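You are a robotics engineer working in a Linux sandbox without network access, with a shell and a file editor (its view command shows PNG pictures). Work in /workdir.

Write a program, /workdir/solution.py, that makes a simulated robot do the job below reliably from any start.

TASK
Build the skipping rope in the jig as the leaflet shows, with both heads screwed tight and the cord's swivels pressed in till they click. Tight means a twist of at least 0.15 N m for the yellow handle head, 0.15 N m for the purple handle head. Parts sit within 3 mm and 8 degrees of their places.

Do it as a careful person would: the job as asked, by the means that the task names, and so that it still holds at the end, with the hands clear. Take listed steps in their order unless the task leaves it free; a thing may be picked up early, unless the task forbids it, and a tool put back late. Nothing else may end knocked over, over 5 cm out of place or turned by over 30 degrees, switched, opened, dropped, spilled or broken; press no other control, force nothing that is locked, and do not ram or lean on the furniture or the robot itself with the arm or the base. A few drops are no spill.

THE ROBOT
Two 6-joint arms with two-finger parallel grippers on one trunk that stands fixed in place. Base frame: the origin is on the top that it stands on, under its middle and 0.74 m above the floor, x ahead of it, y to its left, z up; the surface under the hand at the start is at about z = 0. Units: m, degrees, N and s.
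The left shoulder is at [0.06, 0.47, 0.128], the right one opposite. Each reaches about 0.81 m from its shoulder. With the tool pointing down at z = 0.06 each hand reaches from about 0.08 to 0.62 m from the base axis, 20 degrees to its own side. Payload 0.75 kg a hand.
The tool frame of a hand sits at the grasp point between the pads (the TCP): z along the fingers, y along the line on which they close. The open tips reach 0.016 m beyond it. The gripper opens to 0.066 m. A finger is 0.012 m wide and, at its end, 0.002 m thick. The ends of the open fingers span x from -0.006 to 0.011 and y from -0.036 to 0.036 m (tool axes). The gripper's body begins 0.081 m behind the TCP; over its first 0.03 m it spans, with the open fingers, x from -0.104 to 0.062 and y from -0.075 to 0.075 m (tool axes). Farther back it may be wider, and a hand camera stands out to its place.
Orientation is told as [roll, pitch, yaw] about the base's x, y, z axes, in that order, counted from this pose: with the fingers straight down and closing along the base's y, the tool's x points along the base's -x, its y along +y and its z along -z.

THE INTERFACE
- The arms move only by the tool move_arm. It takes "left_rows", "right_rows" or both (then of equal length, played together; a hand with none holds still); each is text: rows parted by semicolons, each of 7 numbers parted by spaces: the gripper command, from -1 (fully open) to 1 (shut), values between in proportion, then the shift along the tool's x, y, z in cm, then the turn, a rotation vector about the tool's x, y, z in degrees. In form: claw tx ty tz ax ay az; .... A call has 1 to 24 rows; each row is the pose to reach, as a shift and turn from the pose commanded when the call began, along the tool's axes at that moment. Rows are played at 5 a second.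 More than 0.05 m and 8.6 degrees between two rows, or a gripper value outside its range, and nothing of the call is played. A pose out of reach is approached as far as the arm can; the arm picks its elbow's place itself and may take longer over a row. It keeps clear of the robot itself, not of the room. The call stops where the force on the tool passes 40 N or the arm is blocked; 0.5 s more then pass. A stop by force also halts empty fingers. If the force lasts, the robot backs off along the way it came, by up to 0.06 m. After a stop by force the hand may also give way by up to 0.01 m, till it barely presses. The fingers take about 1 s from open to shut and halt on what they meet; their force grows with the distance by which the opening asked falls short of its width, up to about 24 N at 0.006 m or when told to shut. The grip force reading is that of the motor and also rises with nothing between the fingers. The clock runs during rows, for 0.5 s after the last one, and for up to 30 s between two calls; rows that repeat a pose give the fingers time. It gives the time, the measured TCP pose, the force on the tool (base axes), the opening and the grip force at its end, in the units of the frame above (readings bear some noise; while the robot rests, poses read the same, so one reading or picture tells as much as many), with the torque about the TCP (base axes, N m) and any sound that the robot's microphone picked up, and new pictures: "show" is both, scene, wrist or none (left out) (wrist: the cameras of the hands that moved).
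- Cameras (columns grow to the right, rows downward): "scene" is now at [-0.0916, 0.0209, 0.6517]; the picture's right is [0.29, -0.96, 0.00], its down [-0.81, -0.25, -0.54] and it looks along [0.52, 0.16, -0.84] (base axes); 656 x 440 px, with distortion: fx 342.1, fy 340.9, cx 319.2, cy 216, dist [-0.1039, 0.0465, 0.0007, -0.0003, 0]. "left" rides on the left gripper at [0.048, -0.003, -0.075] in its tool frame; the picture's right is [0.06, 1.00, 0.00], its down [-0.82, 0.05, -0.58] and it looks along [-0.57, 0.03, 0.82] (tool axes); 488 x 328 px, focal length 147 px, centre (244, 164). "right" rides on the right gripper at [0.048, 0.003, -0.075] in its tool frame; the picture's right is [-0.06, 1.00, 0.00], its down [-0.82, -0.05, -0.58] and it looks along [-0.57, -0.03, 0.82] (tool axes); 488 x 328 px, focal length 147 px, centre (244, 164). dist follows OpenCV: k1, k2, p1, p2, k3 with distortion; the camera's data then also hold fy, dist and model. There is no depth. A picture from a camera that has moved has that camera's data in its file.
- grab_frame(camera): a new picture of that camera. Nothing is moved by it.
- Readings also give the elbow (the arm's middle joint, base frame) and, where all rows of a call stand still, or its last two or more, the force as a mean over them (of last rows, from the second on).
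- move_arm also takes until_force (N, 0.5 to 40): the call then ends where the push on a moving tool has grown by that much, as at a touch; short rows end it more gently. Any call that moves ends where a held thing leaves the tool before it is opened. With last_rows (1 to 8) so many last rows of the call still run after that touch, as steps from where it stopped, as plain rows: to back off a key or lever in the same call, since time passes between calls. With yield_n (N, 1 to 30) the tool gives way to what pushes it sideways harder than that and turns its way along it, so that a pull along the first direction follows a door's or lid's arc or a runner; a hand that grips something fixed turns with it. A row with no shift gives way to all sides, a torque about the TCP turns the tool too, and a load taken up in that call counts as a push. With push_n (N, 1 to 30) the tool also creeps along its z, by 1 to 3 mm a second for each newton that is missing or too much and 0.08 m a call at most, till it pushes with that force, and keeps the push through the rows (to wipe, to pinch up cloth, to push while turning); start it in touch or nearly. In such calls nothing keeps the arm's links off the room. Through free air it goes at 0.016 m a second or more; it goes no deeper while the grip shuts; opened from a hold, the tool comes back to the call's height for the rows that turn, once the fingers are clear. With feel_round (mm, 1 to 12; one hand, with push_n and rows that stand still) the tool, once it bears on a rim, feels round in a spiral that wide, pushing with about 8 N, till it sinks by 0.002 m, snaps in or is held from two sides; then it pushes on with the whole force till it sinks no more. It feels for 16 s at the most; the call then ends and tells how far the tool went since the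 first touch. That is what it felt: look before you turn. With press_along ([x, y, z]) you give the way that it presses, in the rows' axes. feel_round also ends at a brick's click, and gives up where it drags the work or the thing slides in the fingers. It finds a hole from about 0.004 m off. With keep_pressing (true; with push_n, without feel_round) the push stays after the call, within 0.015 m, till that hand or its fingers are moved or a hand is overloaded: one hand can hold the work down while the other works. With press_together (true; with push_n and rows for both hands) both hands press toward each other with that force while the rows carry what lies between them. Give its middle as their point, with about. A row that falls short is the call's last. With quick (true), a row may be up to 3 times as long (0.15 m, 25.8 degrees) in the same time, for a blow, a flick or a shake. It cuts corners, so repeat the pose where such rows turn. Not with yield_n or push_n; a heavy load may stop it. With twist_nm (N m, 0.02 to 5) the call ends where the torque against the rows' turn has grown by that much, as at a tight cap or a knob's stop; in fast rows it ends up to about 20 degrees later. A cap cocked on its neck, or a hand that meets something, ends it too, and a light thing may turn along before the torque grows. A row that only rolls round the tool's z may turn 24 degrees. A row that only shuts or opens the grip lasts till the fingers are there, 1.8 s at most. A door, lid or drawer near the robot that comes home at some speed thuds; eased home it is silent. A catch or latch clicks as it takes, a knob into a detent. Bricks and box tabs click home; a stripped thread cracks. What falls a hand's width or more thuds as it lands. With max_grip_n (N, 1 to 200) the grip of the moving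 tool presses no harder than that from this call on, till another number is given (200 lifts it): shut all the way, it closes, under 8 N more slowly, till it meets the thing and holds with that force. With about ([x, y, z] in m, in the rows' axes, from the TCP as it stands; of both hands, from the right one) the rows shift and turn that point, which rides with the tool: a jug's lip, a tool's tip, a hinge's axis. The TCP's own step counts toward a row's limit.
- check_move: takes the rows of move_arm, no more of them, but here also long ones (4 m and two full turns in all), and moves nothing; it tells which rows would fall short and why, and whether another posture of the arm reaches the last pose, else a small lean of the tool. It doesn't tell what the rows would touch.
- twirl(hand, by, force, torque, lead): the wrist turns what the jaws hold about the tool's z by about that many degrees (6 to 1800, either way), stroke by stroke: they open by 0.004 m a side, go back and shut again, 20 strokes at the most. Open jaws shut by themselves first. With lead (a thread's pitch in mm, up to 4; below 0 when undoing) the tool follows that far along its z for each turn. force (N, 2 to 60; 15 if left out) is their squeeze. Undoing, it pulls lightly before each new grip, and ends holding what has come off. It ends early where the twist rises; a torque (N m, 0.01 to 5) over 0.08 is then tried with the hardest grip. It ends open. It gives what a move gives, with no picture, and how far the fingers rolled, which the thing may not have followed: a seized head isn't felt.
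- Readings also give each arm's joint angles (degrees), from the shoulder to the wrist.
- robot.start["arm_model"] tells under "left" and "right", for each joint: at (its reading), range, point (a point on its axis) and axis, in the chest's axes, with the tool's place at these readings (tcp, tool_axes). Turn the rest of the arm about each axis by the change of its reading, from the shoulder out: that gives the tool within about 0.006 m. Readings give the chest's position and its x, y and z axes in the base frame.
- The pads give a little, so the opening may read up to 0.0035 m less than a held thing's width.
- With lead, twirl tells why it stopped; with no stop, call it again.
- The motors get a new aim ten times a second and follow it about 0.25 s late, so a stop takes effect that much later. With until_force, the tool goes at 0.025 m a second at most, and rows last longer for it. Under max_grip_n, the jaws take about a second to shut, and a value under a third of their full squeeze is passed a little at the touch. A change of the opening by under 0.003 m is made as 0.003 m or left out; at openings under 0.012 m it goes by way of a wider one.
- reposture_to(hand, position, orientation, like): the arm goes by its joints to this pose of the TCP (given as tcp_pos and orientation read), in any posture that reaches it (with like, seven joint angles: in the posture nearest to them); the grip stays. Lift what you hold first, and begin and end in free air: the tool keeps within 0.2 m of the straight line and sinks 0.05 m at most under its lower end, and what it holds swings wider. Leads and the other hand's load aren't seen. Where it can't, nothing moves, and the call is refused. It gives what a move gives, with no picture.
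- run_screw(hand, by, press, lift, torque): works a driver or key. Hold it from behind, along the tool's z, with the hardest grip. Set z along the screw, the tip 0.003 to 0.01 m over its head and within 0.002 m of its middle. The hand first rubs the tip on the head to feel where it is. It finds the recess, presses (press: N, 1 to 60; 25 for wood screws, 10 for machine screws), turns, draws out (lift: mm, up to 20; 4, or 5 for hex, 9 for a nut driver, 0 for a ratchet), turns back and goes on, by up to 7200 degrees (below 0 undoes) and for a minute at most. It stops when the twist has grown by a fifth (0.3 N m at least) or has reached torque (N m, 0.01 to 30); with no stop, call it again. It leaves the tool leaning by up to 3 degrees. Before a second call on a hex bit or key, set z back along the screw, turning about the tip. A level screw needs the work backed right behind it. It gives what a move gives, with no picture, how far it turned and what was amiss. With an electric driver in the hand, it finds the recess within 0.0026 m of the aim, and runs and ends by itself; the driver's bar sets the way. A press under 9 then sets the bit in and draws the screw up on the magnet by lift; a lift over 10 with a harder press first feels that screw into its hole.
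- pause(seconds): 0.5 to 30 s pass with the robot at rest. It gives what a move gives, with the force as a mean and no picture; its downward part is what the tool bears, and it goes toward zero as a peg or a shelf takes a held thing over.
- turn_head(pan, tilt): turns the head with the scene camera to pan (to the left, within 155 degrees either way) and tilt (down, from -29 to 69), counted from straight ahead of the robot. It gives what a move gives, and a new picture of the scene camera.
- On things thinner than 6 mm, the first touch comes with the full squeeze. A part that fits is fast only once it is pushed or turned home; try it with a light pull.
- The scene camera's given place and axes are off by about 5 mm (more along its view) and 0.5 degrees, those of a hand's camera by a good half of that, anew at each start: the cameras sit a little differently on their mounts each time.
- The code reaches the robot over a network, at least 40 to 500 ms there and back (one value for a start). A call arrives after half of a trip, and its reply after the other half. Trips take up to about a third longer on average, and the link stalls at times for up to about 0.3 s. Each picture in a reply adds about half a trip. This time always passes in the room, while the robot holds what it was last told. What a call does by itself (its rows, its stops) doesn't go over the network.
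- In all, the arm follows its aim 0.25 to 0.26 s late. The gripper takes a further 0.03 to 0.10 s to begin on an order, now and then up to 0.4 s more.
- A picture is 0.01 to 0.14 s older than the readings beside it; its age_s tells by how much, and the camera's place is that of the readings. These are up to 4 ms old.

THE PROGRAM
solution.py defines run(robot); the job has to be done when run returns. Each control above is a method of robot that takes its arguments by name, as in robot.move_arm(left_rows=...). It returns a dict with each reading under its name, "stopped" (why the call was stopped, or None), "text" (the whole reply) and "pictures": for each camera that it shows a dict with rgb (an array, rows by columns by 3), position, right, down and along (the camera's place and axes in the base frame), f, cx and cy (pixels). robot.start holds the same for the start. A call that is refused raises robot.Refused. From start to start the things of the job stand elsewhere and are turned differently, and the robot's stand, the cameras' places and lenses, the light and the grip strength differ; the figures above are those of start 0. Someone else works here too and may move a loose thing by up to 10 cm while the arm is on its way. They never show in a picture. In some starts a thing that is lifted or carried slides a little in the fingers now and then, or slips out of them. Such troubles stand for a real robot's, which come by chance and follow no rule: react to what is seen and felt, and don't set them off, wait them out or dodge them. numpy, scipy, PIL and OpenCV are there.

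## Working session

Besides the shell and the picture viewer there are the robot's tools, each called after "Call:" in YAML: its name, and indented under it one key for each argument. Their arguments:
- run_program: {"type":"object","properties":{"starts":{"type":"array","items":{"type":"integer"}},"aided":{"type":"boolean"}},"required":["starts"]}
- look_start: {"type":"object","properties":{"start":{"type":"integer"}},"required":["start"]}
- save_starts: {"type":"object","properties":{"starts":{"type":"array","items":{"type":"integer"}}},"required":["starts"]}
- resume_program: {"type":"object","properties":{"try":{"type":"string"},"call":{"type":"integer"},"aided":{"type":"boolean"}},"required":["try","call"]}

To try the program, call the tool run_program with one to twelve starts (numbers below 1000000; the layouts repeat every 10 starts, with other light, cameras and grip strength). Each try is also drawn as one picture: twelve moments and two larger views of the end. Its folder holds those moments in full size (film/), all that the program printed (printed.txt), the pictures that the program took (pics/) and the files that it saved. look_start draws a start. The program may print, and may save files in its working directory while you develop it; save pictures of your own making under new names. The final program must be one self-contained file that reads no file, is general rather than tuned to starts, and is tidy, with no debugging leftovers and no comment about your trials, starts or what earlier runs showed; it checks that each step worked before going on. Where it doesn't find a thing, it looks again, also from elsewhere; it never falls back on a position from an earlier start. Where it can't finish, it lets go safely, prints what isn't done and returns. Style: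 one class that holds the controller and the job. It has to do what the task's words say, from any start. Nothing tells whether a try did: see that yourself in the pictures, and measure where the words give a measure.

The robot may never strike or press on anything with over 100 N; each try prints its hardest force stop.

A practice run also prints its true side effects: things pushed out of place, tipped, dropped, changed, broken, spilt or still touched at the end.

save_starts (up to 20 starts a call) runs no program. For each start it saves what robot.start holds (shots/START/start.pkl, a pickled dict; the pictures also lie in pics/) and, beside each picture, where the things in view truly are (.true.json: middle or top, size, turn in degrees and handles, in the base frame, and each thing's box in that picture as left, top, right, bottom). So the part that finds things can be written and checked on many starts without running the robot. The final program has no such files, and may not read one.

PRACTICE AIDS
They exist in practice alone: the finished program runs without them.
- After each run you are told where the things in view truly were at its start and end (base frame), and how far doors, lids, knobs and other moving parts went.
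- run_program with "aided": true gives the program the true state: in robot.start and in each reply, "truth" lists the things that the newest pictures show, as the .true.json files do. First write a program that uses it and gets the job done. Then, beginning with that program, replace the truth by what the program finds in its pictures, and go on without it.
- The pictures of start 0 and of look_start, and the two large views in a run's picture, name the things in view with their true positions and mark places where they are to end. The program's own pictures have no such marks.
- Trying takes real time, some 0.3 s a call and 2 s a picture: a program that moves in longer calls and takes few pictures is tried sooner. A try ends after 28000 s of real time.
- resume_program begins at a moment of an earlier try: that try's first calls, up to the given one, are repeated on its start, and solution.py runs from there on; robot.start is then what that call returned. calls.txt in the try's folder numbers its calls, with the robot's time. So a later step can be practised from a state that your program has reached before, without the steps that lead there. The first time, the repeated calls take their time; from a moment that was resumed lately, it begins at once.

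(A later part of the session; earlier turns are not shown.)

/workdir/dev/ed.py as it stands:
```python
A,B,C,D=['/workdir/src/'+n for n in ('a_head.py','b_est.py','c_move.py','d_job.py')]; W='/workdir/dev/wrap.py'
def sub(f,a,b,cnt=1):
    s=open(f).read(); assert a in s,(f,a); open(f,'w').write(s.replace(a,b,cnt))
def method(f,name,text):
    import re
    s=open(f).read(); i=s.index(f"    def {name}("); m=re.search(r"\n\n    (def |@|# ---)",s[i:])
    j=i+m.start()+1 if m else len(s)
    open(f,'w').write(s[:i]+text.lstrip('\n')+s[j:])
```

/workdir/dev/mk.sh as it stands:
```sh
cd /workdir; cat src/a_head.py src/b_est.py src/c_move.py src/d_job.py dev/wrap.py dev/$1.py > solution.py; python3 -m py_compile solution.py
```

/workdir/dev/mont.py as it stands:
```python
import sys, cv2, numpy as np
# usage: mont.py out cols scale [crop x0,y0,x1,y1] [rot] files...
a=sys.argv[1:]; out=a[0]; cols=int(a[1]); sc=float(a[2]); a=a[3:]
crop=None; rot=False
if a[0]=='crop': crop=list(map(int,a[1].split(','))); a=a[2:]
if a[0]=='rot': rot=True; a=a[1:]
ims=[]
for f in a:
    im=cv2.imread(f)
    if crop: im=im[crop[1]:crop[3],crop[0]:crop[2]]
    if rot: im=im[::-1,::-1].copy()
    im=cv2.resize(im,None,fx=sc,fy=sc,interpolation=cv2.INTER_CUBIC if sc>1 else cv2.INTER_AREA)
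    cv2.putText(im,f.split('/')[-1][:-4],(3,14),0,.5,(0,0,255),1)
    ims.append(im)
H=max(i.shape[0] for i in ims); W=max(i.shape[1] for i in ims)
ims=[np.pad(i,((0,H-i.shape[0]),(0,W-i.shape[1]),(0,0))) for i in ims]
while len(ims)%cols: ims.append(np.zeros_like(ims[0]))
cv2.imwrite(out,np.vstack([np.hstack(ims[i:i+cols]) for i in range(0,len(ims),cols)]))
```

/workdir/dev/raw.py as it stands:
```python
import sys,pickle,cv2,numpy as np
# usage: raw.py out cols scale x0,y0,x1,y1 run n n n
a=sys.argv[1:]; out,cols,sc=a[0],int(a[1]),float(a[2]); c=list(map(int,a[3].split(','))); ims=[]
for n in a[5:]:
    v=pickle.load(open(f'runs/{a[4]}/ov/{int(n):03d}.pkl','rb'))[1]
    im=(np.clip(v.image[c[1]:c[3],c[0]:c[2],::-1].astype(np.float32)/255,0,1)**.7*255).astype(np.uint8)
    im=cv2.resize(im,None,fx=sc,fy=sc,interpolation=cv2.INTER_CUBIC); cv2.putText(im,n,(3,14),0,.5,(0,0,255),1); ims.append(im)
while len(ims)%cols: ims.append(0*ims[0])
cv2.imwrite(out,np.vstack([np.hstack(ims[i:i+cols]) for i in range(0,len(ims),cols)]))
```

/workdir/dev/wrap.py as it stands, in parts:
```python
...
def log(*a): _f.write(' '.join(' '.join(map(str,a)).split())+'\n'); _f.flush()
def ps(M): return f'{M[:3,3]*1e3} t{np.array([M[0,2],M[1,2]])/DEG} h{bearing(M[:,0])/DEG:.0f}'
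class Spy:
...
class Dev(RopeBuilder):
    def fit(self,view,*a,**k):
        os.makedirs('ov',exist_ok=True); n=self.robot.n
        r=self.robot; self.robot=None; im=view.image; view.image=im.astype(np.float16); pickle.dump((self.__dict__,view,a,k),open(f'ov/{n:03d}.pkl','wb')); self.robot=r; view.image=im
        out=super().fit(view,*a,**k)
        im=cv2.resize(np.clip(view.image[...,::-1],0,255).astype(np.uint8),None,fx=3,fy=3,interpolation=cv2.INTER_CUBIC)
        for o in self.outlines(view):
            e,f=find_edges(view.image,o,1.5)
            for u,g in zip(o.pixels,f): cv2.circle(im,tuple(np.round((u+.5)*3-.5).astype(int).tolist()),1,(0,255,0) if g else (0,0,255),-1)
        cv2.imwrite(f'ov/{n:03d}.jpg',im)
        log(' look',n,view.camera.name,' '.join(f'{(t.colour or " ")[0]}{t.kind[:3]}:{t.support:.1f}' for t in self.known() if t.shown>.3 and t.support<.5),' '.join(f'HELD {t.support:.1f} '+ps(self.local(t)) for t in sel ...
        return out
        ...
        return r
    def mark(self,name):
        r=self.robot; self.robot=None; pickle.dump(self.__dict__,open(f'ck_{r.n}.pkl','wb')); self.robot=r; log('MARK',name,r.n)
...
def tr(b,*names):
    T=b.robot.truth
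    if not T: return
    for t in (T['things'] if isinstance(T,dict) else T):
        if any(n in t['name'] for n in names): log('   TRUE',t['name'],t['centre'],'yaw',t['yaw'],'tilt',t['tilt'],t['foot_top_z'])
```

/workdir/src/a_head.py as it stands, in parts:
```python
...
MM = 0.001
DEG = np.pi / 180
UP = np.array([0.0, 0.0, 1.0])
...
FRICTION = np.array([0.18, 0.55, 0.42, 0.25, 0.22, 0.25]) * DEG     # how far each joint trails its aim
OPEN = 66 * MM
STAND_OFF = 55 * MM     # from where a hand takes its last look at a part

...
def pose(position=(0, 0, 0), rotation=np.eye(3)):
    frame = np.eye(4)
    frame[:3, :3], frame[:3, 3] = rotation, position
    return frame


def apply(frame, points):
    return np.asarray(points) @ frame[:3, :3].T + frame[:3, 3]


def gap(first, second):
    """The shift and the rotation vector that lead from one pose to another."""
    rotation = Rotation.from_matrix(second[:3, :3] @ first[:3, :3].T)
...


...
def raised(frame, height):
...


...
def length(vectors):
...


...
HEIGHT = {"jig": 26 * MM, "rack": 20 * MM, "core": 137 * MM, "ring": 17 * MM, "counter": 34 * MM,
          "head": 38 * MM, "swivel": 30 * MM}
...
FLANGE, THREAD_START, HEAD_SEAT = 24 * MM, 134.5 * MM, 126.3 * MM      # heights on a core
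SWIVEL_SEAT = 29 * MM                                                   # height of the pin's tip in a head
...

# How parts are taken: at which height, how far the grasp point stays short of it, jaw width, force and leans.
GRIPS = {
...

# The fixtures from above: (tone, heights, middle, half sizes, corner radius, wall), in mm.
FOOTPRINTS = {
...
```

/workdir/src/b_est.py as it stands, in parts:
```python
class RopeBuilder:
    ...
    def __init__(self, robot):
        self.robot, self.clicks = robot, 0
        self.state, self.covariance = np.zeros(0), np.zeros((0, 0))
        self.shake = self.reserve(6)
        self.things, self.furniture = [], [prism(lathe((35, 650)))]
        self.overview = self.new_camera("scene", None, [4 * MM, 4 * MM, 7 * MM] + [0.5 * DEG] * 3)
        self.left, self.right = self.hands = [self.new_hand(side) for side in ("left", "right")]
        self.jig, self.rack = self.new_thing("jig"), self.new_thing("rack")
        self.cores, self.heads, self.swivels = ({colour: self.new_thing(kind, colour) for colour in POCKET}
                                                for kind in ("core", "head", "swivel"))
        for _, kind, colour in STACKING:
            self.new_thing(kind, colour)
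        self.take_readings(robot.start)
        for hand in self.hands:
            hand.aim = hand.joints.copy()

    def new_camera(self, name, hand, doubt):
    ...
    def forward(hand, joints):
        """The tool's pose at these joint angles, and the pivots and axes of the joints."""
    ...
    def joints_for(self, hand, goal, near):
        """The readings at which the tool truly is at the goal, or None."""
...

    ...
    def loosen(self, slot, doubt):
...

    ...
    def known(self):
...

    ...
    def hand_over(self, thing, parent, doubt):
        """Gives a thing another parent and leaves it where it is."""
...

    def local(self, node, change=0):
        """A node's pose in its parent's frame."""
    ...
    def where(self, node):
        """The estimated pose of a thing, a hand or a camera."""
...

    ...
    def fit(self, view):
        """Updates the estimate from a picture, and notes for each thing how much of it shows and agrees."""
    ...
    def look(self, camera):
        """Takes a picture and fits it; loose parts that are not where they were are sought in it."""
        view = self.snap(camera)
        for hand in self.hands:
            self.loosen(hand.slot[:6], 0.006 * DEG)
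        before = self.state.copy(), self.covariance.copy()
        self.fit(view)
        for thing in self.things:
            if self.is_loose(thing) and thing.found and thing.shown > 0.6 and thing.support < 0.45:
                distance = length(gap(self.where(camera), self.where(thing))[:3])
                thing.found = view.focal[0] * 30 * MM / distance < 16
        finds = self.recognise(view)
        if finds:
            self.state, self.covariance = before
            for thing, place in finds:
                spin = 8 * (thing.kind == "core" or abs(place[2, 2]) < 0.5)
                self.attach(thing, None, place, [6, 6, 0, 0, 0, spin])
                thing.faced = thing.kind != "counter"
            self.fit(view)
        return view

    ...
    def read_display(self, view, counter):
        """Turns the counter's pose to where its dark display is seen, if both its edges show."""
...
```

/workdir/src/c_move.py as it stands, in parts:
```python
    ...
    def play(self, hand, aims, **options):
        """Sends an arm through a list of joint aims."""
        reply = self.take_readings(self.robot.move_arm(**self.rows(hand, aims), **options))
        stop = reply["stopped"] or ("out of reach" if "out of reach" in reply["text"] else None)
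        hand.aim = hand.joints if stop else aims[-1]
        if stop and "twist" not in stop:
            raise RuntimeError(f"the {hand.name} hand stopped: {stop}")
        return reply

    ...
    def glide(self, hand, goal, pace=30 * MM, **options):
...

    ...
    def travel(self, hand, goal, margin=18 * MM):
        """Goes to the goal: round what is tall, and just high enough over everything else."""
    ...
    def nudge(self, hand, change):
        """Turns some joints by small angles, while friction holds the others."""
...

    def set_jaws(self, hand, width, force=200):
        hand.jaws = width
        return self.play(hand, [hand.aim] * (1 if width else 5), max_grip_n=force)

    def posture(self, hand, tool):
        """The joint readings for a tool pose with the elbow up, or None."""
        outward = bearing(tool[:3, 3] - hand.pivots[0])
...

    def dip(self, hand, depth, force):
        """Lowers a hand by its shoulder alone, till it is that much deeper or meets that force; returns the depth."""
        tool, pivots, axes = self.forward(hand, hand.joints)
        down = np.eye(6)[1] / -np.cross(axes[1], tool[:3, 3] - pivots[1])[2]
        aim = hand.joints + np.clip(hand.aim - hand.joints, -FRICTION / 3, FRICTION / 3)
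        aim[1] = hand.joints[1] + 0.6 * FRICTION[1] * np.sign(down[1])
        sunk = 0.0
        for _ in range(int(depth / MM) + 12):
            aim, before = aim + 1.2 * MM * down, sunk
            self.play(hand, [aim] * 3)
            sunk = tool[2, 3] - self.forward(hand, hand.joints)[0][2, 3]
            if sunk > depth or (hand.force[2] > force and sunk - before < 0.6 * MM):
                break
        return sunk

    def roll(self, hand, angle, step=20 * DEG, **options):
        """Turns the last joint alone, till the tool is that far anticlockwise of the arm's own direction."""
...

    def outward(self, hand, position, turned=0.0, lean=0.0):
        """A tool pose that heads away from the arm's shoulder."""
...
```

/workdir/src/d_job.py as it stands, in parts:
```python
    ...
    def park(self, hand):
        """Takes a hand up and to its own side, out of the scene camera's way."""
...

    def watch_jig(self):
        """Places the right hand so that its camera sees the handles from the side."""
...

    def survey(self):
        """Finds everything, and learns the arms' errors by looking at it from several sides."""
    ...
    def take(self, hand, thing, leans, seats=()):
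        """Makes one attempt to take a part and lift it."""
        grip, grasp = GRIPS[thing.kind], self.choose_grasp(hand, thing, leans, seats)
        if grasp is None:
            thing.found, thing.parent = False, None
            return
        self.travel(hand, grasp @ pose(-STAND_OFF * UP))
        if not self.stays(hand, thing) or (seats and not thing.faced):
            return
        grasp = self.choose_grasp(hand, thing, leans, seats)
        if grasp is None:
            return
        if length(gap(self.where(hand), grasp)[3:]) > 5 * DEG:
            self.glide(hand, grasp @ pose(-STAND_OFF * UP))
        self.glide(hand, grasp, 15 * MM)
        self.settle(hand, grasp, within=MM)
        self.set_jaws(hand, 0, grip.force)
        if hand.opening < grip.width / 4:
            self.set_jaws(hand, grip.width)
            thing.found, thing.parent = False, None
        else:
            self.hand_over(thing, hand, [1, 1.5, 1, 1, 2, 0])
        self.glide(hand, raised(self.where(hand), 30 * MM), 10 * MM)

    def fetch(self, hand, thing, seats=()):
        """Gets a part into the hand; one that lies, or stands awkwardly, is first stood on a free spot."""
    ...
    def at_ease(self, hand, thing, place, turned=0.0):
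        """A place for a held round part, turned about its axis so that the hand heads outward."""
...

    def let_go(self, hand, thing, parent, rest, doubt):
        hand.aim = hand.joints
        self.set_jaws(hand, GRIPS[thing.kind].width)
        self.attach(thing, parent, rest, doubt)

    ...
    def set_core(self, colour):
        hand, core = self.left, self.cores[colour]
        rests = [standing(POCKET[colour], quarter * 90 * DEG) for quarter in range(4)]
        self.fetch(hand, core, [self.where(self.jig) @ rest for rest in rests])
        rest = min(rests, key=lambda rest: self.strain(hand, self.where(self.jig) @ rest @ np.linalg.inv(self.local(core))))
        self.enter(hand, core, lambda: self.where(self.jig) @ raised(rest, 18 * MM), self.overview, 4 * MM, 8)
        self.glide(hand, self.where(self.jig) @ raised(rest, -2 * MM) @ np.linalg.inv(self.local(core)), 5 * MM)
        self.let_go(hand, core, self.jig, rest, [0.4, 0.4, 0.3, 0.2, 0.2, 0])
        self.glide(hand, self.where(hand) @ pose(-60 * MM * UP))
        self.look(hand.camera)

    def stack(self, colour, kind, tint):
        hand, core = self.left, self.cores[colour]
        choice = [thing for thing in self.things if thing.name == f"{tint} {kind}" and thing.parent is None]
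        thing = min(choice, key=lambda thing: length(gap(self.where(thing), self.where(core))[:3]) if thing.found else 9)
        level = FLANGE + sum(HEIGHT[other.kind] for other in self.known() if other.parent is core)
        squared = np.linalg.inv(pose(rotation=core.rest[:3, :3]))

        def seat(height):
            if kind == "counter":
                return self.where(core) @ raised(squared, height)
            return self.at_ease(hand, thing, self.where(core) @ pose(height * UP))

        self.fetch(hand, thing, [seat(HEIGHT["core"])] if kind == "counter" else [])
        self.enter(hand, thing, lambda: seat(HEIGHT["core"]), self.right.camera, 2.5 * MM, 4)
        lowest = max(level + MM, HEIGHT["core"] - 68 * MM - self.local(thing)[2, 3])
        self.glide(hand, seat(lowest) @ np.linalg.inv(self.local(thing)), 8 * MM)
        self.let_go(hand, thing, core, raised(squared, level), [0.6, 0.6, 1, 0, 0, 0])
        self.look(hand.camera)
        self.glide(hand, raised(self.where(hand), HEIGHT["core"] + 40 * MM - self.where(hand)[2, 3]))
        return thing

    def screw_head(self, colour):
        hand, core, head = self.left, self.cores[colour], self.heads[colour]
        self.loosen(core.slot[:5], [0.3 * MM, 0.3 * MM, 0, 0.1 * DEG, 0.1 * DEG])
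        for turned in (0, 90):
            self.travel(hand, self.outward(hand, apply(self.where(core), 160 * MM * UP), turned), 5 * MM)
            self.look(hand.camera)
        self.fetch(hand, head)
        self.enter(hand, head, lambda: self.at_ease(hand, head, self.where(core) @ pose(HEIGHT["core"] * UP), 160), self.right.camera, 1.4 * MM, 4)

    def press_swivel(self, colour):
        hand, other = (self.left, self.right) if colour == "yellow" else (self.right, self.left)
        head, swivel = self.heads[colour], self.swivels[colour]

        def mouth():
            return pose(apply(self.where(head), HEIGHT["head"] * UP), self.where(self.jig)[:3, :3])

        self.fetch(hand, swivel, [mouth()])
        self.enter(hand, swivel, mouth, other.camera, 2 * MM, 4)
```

View /workdir/runs/017_start23/film.png

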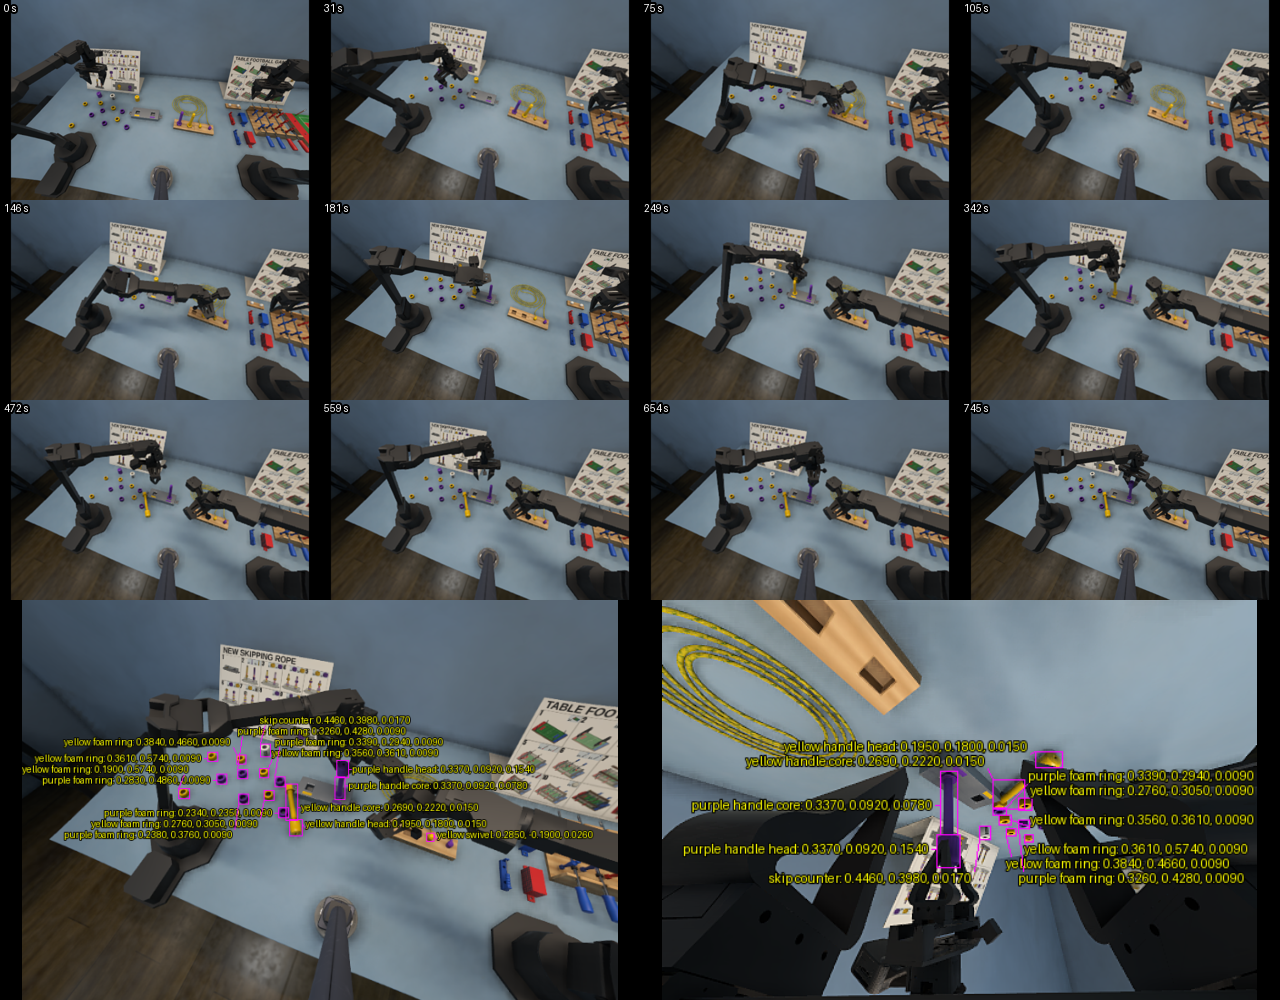

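```bash
cd /workdir && awk '$1>=163 && $1<=245' runs/017_start23/rc.txt | sed -E 's/move_arm left \{\} //; s/M\[[^]]*\]//; s/ g[0-9.]+//' | awk '{$2="";print}' | tr -d ',' | paste - - - | cut -c1-190; python3 dev/raw.py v/b.png 8 2.5 210,130,270,240 017_start23 167 174 178 182 196 210 227 244;  python3 dev/raw.py v/c.png 7 1.6 190,100,300,240 017_start23 166 173 177 195 209 226 243; python3 dev/mont.py v/a.png 1 1 v/b.png v/c.png
```

```text
163  [0.3933 0.206 0.1359] F[0.6 0.7 -2.2] w0.0306	164  [0.3363 0.1892 0.1873] F[1.8 -2.1 0.8] w0.0306	165  [0.3343 0.1871 0.1853] F[0.1 -0.1 0.0] w0.0306
168  [0.3343 0.1882 0.171] F[-0.8 0.4 0.6] w0.0306	169  [0.3352 0.189 0.1706] F[-1.5 -0.7 -0.6] w0.0306	170  [0.3352 0.1861 0.1708] F[1.1 -1.1 -0.3] w0.0306
171  [0.3352 0.1887 0.1705] F[-1.1 1.2 -1.3] w0.0306	172  [0.3348 0.1881 0.1699] F[-0.5 0.8 -0.3] w0.0306	175  [0.3351 0.1896 0.1665] F[1.9 -2.4 0.5] w0.0306
176  [0.3351 0.1892 0.1685] F[0.9 -0.5 -0.2] w0.0304	179  [0.3359 0.188 0.1697] F[1.9 -1.7 -0.7] w0.0304	180  [0.3347 0.1885 0.1708] F[2.3 -0.8 0.0] w0.0304
183  [0.3345 0.189 0.1731] F[-1.2 0.5 -2.4] w0.0304	184  [0.3348 0.1887 0.1724] F[0.2 1.2 -0.1] w0.0304	185  [0.3355 0.1883 0.1696] F[-2.2 2.6 -1.0] w0.0304
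186  [0.3359 0.1879 0.1708] F[1.3 0.4 -0.8] w0.0304	187  [0.336 0.1881 0.1708] F[0.4 0.9 0.2] w0.0304	188  [0.336 0.1882 0.1708] F[2.3 -0.5 -0.1] w0.0304
189  [0.3359 0.1891 0.1708] F[2.2 -0.7 -0.9] w0.0304	190  [0.3362 0.1902 0.171] F[0.0 1.6 -2.0] w0.0304	191  [0.3354 0.1896 0.171] F[0.2 1.3 -0.5] w0.0304
192  [0.3354 0.1895 0.1711] F[1.4 1.2 -0.8] w0.0304	193  [0.3365 0.1895 0.1711] F[1.9 0.6 0.1] w0.0304	194  [0.3354 0.1884 0.1715] F[1.7 0.5 -0.7] w0.0304
197  [0.3353 0.1883 0.1708] F[2.1 -0.6 0.9] w0.0304	198  [0.3351 0.1882 0.1706] F[2.1 0.1 1.1] w0.0304	199  [0.3352 0.1879 0.17] F[1.1 0.4 1.2] w0.0304
200  [0.3355 0.1877 0.1683] F[1.3 0.9 0.7] w0.0304	201  [0.3355 0.1875 0.1676] F[0.6 1.8 0.4] w0.0304	202  [0.3356 0.1875 0.1671] F[2.9 0.9 0.9] w0.0304
203  [0.3358 0.1874 0.1663] F[0.6 1.5 4.0] w0.0304	204  [0.3358 0.1872 0.1663] F[-0.2 2.1 4.6] w0.0304	205  [0.3366 0.187 0.1739] F[1.3 0.0 -2.6] w0.0304
206  [0.3361 0.1863 0.183] F[0.5 0.3 -1.5] w0.0304	207  [0.3305 0.1855 0.185] F[2.1 -2.7 0.2] w0.0304	208  [0.3315 0.1849 0.1846] F[1.0 -0.5 8.3] w0.0304
211  [0.3348 0.1842 0.1835] F[-0.4 -1.3 18.0] w0.0301	212  [0.3378 0.188 0.179] F[0.0 -1.2 26.3] w0.0301	213  [0.3376 0.191 0.1731] F[-0.1 0.1 23.6] w0.0297
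214  [0.3384 0.1936 0.1685] F[0.3 2.0 24.1] w0.0288	215  [0.3355 0.189 0.1681] F[3.2 -0.9 17.5] w0.0288	216  [0.3351 0.1893 0.1681] F[3.2 -1.9 13.2] w0.0288
217  [0.3348 0.1896 0.1681] F[3.1 -0.5 13.5] w0.0288	218  [0.3347 0.1897 0.1681] F[2.1 0.2 10.2] w0.0288	219  [0.3341 0.1897 0.1682] F[3.1 -1.2 9.3] w0.0288
220  [0.3338 0.19 0.1682] F[2.4 -0.3 8.1] w0.0288	221  [0.3336 0.1899 0.1682] F[2.5 -0.3 9.4] w0.0288	222  [0.3336 0.1899 0.1683] F[-0.7 1.5 2.7] w0.0288
223  [0.3336 0.1897 0.1682] F[0.3 -0.4 5.3] w0.0288	224  [0.3344 0.1878 0.168] F[1.6 -0.6 5.5] w0.0285	225  [0.3338 0.1884 0.1682] F[2.2 -2.2 6.2] w0.0285
228  [0.3358 0.1847 0.167] F[0.1 0.8 26.0] w0.0283	229  [0.3358 0.1881 0.1585] F[0.5 2.0 26.6] w0.0258	230  [0.3357 0.1886 0.1542] F[0.3 2.6 23.6] w0.0251
231  [0.336 0.1882 0.154] F[2.6 -0.1 20.9] w0.0248	232  [0.3355 0.1877 0.1539] F[1.9 -0.6 17.0] w0.0248	233  [0.3352 0.188 0.1539] F[2.8 0.3 15.0] w0.0248
234  [0.3351 0.1879 0.154] F[1.6 1.5 13.2] w0.0248	235  [0.3349 0.1881 0.1541] F[3.9 0.5 12.7] w0.0248	236  [0.3338 0.1873 0.154] F[1.2 0.6 11.0] w0.0248
237  [0.3335 0.1871 0.1541] F[2.3 0.0 9.0] w0.0248	238  [0.3333 0.1871 0.154] F[1.4 -0.1 9.4] w0.0248	239  [0.3333 0.1868 0.154] F[-1.0 0.0 11.8] w0.0248
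240  [0.3337 0.1884 0.1539] F[0.8 -0.1 4.5] w0.0248	241  [0.3334 0.1884 0.1539] F[1.1 0.7 4.1] w0.0248	242  [0.3339 0.1868 0.1541] F[-0.1 1.8 4.5] w0.0248
245  [0.3355 0.1834 0.1533] F[-2.5 3.1 20.6] w0.0248		
```

View /workdir/v/a.png

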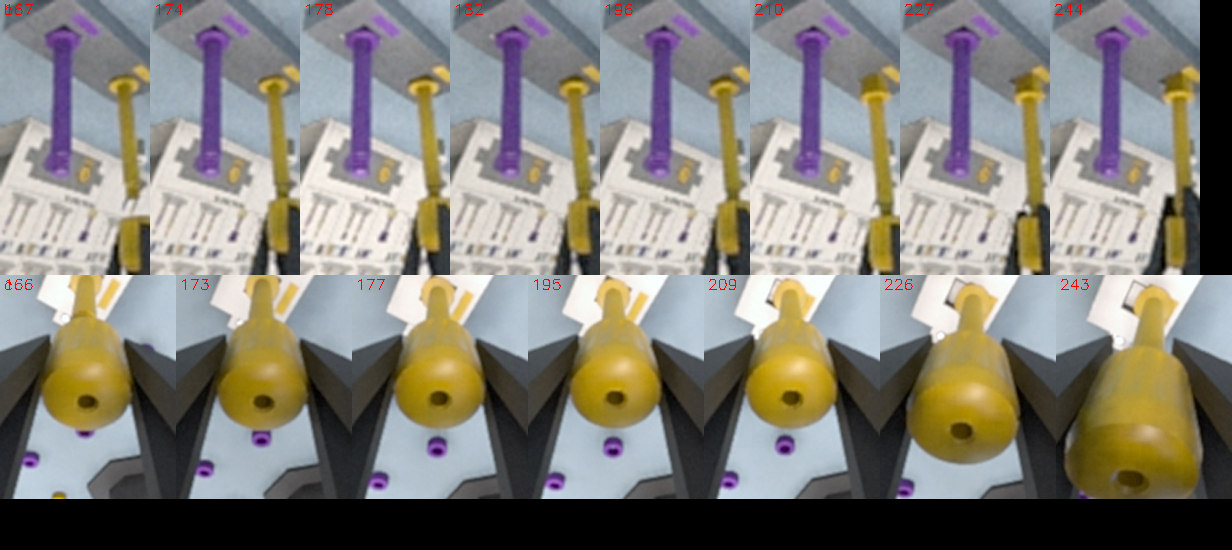

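```bash
cd /workdir && sed -n '/MARK head yellow/,$p' runs/017_start23/out.txt | grep -v -E "veto|right" | grep -v -E "^look [0-9]+ [a-z]+$" | cut -c1-150; grep -c veto runs/017_start23/out.txt
```

```text
MARK head yellow 354
look 359 left prin:0.3
settle 3 calls err [-0.2 -0.4 0. ] [-0.3 0.1 -0.3]
look 380 left yhea:0.0 HELD 0.7 [ 0.2 -0.9 22.3] t[-0.4 1. ] h-30
settle 11 calls err [-0.3 0.3 -0.5] [ 0.3 -0.2 -0.1]
look 394 left yhea:0.0 HELD 0.7 [ 0.1 -0.6 22.6] t[-0.7 1.3] h-30
settle 2 calls err [-0.1 -0.1 1.1] [-0.3 0.3 0.5]
look 398 left yhea:0.0 HELD 0.8 [ 0.3 -0.4 22.6] t[-1.1 1.4] h-30
settle 14 calls err [1.1 0.3 0.8] [-0.2 -0.1 -0. ]
look 414 left yhea:0.1 HELD 0.7 [ 0.3 -0.6 22.8] t[-1.8 1.6] h-30
hovering purple head [-0.4 0.6 0.7] at [340. 96.2 148.1]
TRUE purple handle core [0.338, 0.092, 0.081] -90.0 0 [0.013, 0.15]
TRUE purple handle head [0.338, 0.093, 0.167] -109.0 1 [0.148, 0.186]
dip 6.0 sunk 5.5 in 12 [1.5 1.1 4.5]
entered 427 j6 157.9 aim 157.9 [340.9 94.9 164.9] [1.5 1.1 4.5] [0.08, -0.32, 0.02] 0.0297
stroke 428 j6 -159.1 aim -160.0 [339.5 96.1 162. ] [-0.1 3.7 0.2] [0.4, -0.05, 0.05] 0.0294
dip 3.0 sunk 0.2 in 5 [1.7 1.1 4.7]
look 436 left yhea:0.0 phea:0.0 yrin:0.0
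head [ 0. 0. 132.3] t[0. 0.] h0
TRUE purple handle core [0.336, 0.098, 0.077] yaw -90.0 tilt 6 [0.007, 0.147]
TRUE purple handle head [0.333, 0.105, 0.16] yaw -67.0 tilt 6 [0.139, 0.18]
settle 14 calls err [0.2 1.1 0.6] [ 0.3 -0.4 0.1]
gripped 451 j6 158.9 aim 158.8 [340.6 96.6 165.1] [0.2 0.7 0.9] [-0.05, -0.02, -0.02] 0.0304
stroke 452 j6 -159.1 aim -160.0 [339.7 96.2 165. ] [-0.7 0.6 0.2] [-0.15, 0.01, 0.01] 0.0301
look 455 left ycor:0.0 yhea:0.0
head [ -0.1 -0. 129.7] t[-0.3 -0.4] h-0
TRUE purple handle core [0.338, 0.092, 0.076] yaw -91.0 tilt 0 [0.008, 0.145]
TRUE purple handle head [0.338, 0.092, 0.157] yaw -24.0 tilt 0 [0.138, 0.176]
settle 4 calls err [-0.5 -0.2 -1.1] [ 0.3 0.1 -0.5]
gripped 460 j6 158.2 aim 158.7 [339.6 95.7 160.7] [ 0.5 -0.4 0.5] [-0.07, -0.01, -0.01] 0.0308
stroke 461 j6 -160.1 aim -160.0 [340.6 96. 160.2] [ 1.6 -1.4 -0.1] [-0.12, -0.13, 0.03] 0.0308
look 464 left ycor:0.0 yhea:0.0
head [ -0. 0. 127.3] t[-0.2 -0.4] h-0
TRUE purple handle core [0.338, 0.092, 0.076] yaw -92.0 tilt 0 [0.008, 0.145]
TRUE purple handle head [0.338, 0.092, 0.154] yaw 18.0 tilt 0 [0.135, 0.173]
settle 4 calls err [ 0.1 -0.6 0. ] [-0. -0.2 -0.3]
gripped 469 j6 158.4 aim 158.8 [340.1 96.3 159.4] [ 0.3 -1.6 0.6] [0.02, 0.03, 0.0] 0.0308
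> 470 745.1 move_arm left {'twist_nm': 0.12} [0.3357, 0.0925, 0.1616] F[0.3, -0.2, 0.0] M[-0.02, 0.03, -0.18] w0.0308 g33.0 ['stopped in row 11 (left 
0
```

```bash
cd /workdir && awk '($1>=427 && $1<=438) || ($1>=381 && $1<=393)' runs/017_start23/rc.txt | sed -E 's/move_arm left //; s/ g[0-9.]+//' | awk '{$2="";print}' | tr -d ',' | paste - - | cut -c1-200; python3 dev/raw.py v/b.png 3 2 140,80,350,240 017_start23 436 455 464
```

```text
382  {} [0.3357 0.0932 0.1685] F[-0.8 2.1 0.1] M[-0.03 -0.01 0.02] w0.0297	383  {} [0.3359 0.0928 0.1683] F[1.7 -0.8 -0.2] M[-0.06 -0.03 -0.06] w0.0297
384  {} [0.3345 0.0924 0.1696] F[2.2 -2.4 0.0] M[0.06 0.09 0.0] w0.0297	385  {} [0.3352 0.092 0.1726] F[2.7 -2.9 -0.2] M[0.01 0.05 0.0] w0.0297
386  {} [0.3355 0.0938 0.1722] F[-0.5 1.2 -0.5] M[-0.05 -0.01 0.02] w0.0297	387  {} [0.3347 0.093 0.1731] F[-1.7 2.5 -1.2] M[-0.03 -0.04 0.0] w0.0297
388  {} [0.3348 0.0928 0.1733] F[-1.6 1.6 -0.6] M[0.06 0.01 0.01] w0.0297	389  {} [0.3359 0.0913 0.1734] F[0.0 -0.3 -0.5] M[0.06 0.03 -0.01] w0.0297
390  {} [0.3353 0.0933 0.1728] F[-1.1 2.1 0.1] M[-0.02 -0.06 -0.01] w0.0297	391  {} [0.335 0.0931 0.1718] F[-1.6 1.3 -0.1] M[0.07 0.03 0.0] w0.0297
392  {} [0.3354 0.0905 0.1717] F[1.4 -1.0 0.6] M[0.06 0.01 -0.01] w0.0297	393  {} [0.335 0.0927 0.1712] F[-0.6 0.3 0.5] M[-0.03 -0.02 0.0] w0.0297
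427  {} [0.3364 0.0916 0.1672] F[1.5 1.1 4.5] M[0.08 -0.32 0.02] w0.0297	428  {'twist_nm': 0.12} [0.335 0.0928 0.1643] F[-0.1 3.7 0.2] M[0.4 -0.05 0.05] w0.0294
429  {} [0.335 0.0927 0.1643] F[1.8 3.4 -0.3] M[0.3 -0.32 0.02] w0.0294	430  {} [0.335 0.0927 0.1643] F[1.9 0.4 0.5] M[0.3 -0.32 0.02] w0.0294
431  {} [0.335 0.0927 0.1642] F[1.8 1.2 2.4] M[0.4 -0.19 0.03] w0.0294	432  {} [0.3349 0.0927 0.1642] F[1.4 2.4 1.3] M[0.23 -0.28 0.03] w0.0294
433  {} [0.3349 0.0927 0.1641] F[1.7 1.1 4.7] M[0.36 -0.18 -0.01] w0.0294	434  {'max_grip_n': 200} [0.328 0.0875 0.164] F[0.4 -0.2 0.7] M[0.08 0.07 -0.01] w0.0455
435  {} [0.3264 0.0865 0.1631] F[-1.2 0.9 0.2] M[-0.08 -0.05 -0.04] w0.0455	437  {} [0.3373 0.0924 0.1565] F[2.9 -3.3 0.5] M[0.05 0.07 0.01] w0.0453
438  {} [0.3333 0.0909 0.1663] F[2.2 -2.2 -0.3] M[0.07 0.04 -0.02] w0.0453	
```

View /workdir/v/b.png

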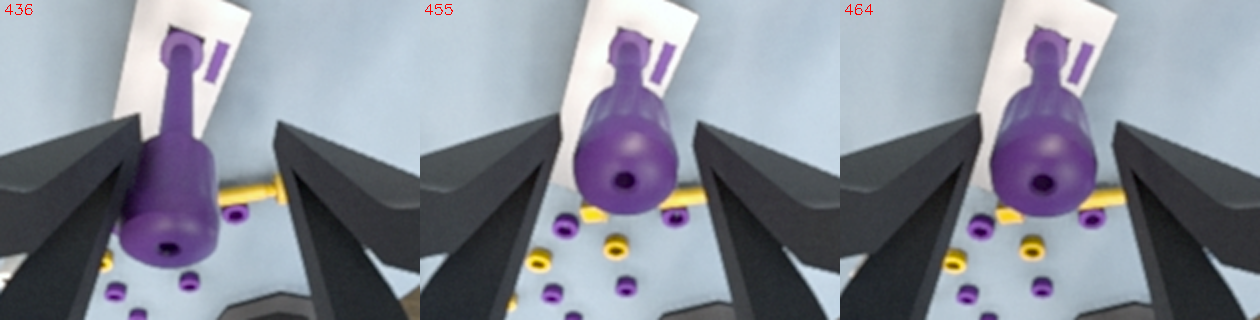

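```bash
cd /workdir && python3 - <<'EOF'
exec(open('/workdir/dev/ed.py').read())
sub(C,'''        if stop and "twist" not in stop:''','''        if stop and "torque" not in stop:''')
method(C,'settle','''
    def settle(self, hand, goal, point=(0, 0, 0), within=MM, slack=1.2 * MM):
        """Brings a point that rides with the tool to where it is at the goal, with some slack in the shoulder."""
        target = self.joints_for(hand, goal, hand.joints)
        for _ in range(14):
            error = apply(goal, point) - apply(self.where(hand), point)
            levers = self.levers(hand, point)
            change = target - hand.joints
            rough = np.abs(change) > np.array([0.25, 9, 0.35, 0.9, 0.9, 1.0]) * DEG
            change *= rough * [1, 0, 1, 0, 0, 1]
            change[[1, 3, 4]] = np.linalg.solve(levers[[1, 3, 4]].T, error - change @ levers)
            sink = change[1] * levers[1]
            if not rough.any() and length(error - sink) < within and length(sink) < slack:
                break
            change[1] *= length(sink) > 0.8 * slack
            self.nudge(hand, change)

    def levers(self, hand, point):
        """How a point that rides with the tool moves with each joint."""
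        tool, pivots, axes = self.forward(hand, hand.joints)
        return np.cross(axes, apply(tool, point) - pivots)
''')
method(C,'set_jaws','''
    def set_jaws(self, hand, width, force=200):
        """Opens or shuts the fingers, with the arm relaxed."""
        hand.jaws = width
        return self.play(hand, [hand.joints] * (2 if width else 5), max_grip_n=force)
''')
method(C,'dip','''
    def dip(self, hand, depth, force):
        """Lowers a hand by its shoulder alone, till it is that much deeper or meets that force; returns the depth."""
        down, start = np.eye(6)[1] / -self.levers(hand, (0, 0, 0))[1, 2], self.where(hand)[2, 3]
        aim = hand.joints + np.clip(hand.aim - hand.joints, -FRICTION / 3, FRICTION / 3)
        aim[1] = hand.joints[1] + 0.6 * FRICTION[1] * np.sign(down[1])
        sunk, clicks = 0.0, self.clicks
        for _ in range(int(depth / MM + force) + 8):
            aim, before = aim + 1.2 * MM * down, sunk
            self.play(hand, [aim] * 3)
            sunk = start - self.where(hand)[2, 3]
            if sunk > depth or self.clicks > clicks or (hand.force[2] > force and sunk - before < 0.6 * MM):
                break
        return sunk
''')
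method(D,'hover','''
    def hover(self, hand, thing, mouth, other):
        """Holds a part over the pose that mouth() gives, exactly on the arc along which a dip will lower it."""
        within = GRIPS[thing.kind].aim
        for visit in range(5):
            view = self.look(hand.camera)
            if thing.kind == "counter":
                self.read_display(view, thing)
            if not visit or within < MM:
                self.look(other)
            point = self.local(thing)[:3, 3]
            arc = self.levers(hand, point)[1] / self.levers(hand, point)[1, 2]
            error = gap(self.where(thing), mouth())[:3] + HOVER * arc
            if visit and length(error - error[2] * arc) < within and abs(error[2]) < 3 * MM:
                return
            goal = pose(HOVER * arc) @ mouth() @ np.linalg.inv(self.local(thing))
            if length(error) > 5 * MM or length(gap(self.where(hand), goal)[3:]) > 3 * DEG:
                self.glide(hand, goal, 8 * MM)
            self.settle(hand, goal, point, 0.7 * within, 2.5 * MM)
''')
method(D,'enter','''
    def enter(self, hand, thing, mouth, other, lower):
        """Brings a part to the pose that mouth() gives and calls lower(), which tells whether it has gone in.

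        If it has caught on the rim, it is tried again a little to one side."""
        self.travel(hand, raised(mouth(), HOVER + 6 * MM) @ np.linalg.inv(self.local(thing)))
        for offset in [(0, 0), (0, 0), (1.2, 0), (-1.2, 0), (0, 1.2), (0, -1.2)]:
            self.hover(hand, thing, lambda: mouth() @ pose(np.r_[offset, 0] * MM), other)
            if lower(gap(mouth(), self.where(thing))[2]):
                return
            self.glide(hand, raised(self.where(hand), HOVER), 8 * MM)
        raise RuntimeError(f"the {thing.name} does not go into place")
''')
sub(D,'''        hand.aim = hand.joints
        self.set_jaws(hand, GRIPS''','''        self.set_jaws(hand, GRIPS''')
sub(D,'''self.overview, 4 * MM, 8)''','''self.overview,
                   lambda above: self.dip(hand, above + 7 * MM, 8) > above + 4 * MM)''')
sub(D,'''self.right.camera, 2.5 * MM, 4)''','''self.right.camera,
                   lambda above: self.dip(hand, above + 5 * MM, 4) > above + 2.5 * MM)''')
sub(D,'''            self.hand_over(thing, hand, [1, 1.5, 1, 1, 2, 0])
''','''            self.hand_over(thing, hand, [1, 1.5, 0.5, 1, 0.5, 0])
            thing.clarity = 0
            self.look(hand.camera)
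            thing.clarity = thing.support
''')
sub(B,'''        self.fit(view)
        for thing in self.things:
            if self.is_loose''','''        self.fit(view)
        held = [thing for thing in self.known() if camera.parent and thing.parent is camera.parent]
        if held and held[0].support < held[0].clarity - 0.17:      # it has slid in the fingers
            self.state, self.covariance = before
            self.loosen(held[0].slot[:5], [2 * MM, 0.3 * MM, 5 * MM, 0.5 * DEG, 2 * DEG])
            before = self.state.copy(), self.covariance.copy()
            self.fit(view)
        for thing in self.things:
            if self.is_loose''')
sub(A,"STAND_OFF = ","HOVER = 6 * MM          # how high over its place a part is lined up\nSTAND_OFF = ")
s=open(A).read(); i=s.index("# How parts are taken"); j=s.index("# The fixtures from above")
open(A,'w').write(s[:i]+'''# How parts are taken: at which height, how far the grasp point stays short of it, jaw width, force and leans;
# and how exactly they have to be aimed at their places.
GRIPS = {
    "core": Record(height=95 * MM, short=0, width=44 * MM, force=200, leans=(32, 40), aim=0.9 * MM),
    "ring": Record(height=8.5 * MM, short=10 * MM, width=44 * MM, force=5, leans=(0, -12, 12, -24), aim=1.2 * MM),
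    "counter": Record(height=17 * MM, short=4 * MM, width=48 * MM, force=200, leans=(0,), aim=1.1 * MM),
    "head": Record(height=19 * MM, short=4 * MM, width=46 * MM, force=200, leans=(0,), aim=0.8 * MM),
    "swivel": Record(height=20 * MM, short=8 * MM, width=30 * MM, force=200, leans=(20, 30, 40, 48), aim=0.6 * MM),
}

'''+s[j:])
method(D,'screw_head','''
    def screw_head(self, colour):
        hand, core, head = self.left, self.cores[colour], self.heads[colour]

        def start_thread(above):
            rim = self.where(hand)[2, 3] - above
            self.dip(hand, above + 4 * MM, 4)
            self.roll(hand, -STROKE, 14 * DEG, twist_nm=0.12)
            self.dip(hand, 3 * MM, 4)
            return self.where(hand)[2, 3] < rim - 2.2 * MM

        self.fetch(hand, head)
        self.enter(hand, head, lambda: self.at_ease(hand, head, self.where(core) @ pose(HEIGHT["core"] * UP), 160),
                   self.right.camera, start_thread)
''')
method(D,'press_swivel','''
    def press_swivel(self, colour):
        hand, other = (self.left, self.right) if colour == "yellow" else (self.right, self.left)
        head, swivel = self.heads[colour], self.swivels[colour]

        def mouth():
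            return pose(apply(self.where(head), HEIGHT["head"] * UP), self.where(self.jig)[:3, :3])

        self.park(other)
        self.fetch(hand, swivel, [mouth()])
        self.travel(hand, self.where(self.jig) @ pose((0.11, 0.05, 0.19)) @ np.linalg.inv(self.local(swivel)))
        self.travel(hand, mouth() @ pose((0, 0.05, 0.02)) @ np.linalg.inv(self.local(swivel)))
        self.enter(hand, swivel, mouth, self.overview, lambda above: self.dip(hand, above + 5 * MM, 4) > above + 2.5 * MM)
''')
sub(A,"HOVER = ","STROKE = 160 * DEG      # how far the wrist rolls to either side when screwing\nHOVER = ")
sub(W,"    def mark(",'''    def play(self,hand,aims,**k):
        a0,q0=hand.aim.copy(),hand.joints.copy(); r=super().play(hand,aims,**k)
        import sys; pickle.dump((self.robot.n,hand.name,sys._getframe(1).f_code.co_name,a0,q0,np.array(aims),hand.joints.copy(),hand.force,hand.moment,bool(r['stopped'])),open('play.pkl','ab')); return r
    def mark(''')
sub(W,"if t.shown>.3 and t.support<.5),","if t.shown>.3 and t.support<.5 and length(gap(self.where(view.camera),self.where(t))[:3])<.25),")
EOF
cat > dev/x7.py <<'EOF'
def st(b,h,tag): log(tag,b.robot.n,f'j6 {h.joints[5]/DEG:.1f} aim {h.aim[5]/DEG:.1f}',b.where(h)[:3,3]*1e3,h.force,h.moment.tolist(),h.opening)
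def run(robot):
    b=Dev(Spy(robot)); h=b.left
    b.survey(); b.mark('survey')
    for c in ('purple','yellow'): b.set_core(c)
    b.watch_jig(); b.look(b.right.camera); b.mark('cores')
    for c in ('yellow','purple'):
        b.screw_head(c); head,core=b.heads[c],b.cores[c]
        st(b,h,'entered')
        for k in range(6):
            b.let_go(h,head,core,pose((THREAD_START-2.2*MM*(k+1))*UP),[.2,.2,1,.3,.3,0]); st(b,h,'open')
            b.roll(h,160*DEG,24*DEG); b.look(h.camera); log(' head',ps(b.local(head)),head.support); tr(b,c+' handle')
            b.settle(h,b.outward(h,apply(b.where(core),158*MM*UP),160),slack=3*MM)
            b.set_jaws(h,0)
            r=b.roll(h,-160*DEG,14*DEG,twist_nm=0.12); st(b,h,'stroke')
            if r['stopped']: break
        for k in range(12):
            b.play(h,[h.aim-np.eye(6)[5]*1*DEG]*3); st(b,h,'tighten')
            if abs(h.moment[2])>0.3: break
        b.let_go(h,head,core,pose(HEAD_SEAT*UP),[.2,.2,1,.3,.3,0]); st(b,h,'released')
        b.look(h.camera); log(' head',ps(b.local(head))); tr(b,c+' handle')
        b.glide(h,raised(b.where(h),50*MM))
        b.mark('head '+c)
    for c in ('yellow','purple'):
        b.press_swivel(c); sw=b.swivels[c]; h=sw.parent; st(b,h,'entered'); b.mark('in')
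        b.dip(h,10*MM,28); st(b,h,'pressed')
        b.let_go(h,sw,b.heads[c],pose(SWIVEL_SEAT*UP),[.3,.3,3,1,1,0]); st(b,h,'released')
        b.glide(h,b.where(h)@pose(-40*MM*UP)); b.look(h.camera); log(' swivel',ps(b.local(sw))); tr(b,c+' handle',c+' swivel')
EOF
sh dev/mk.sh x7
```

```text
(no output)
```

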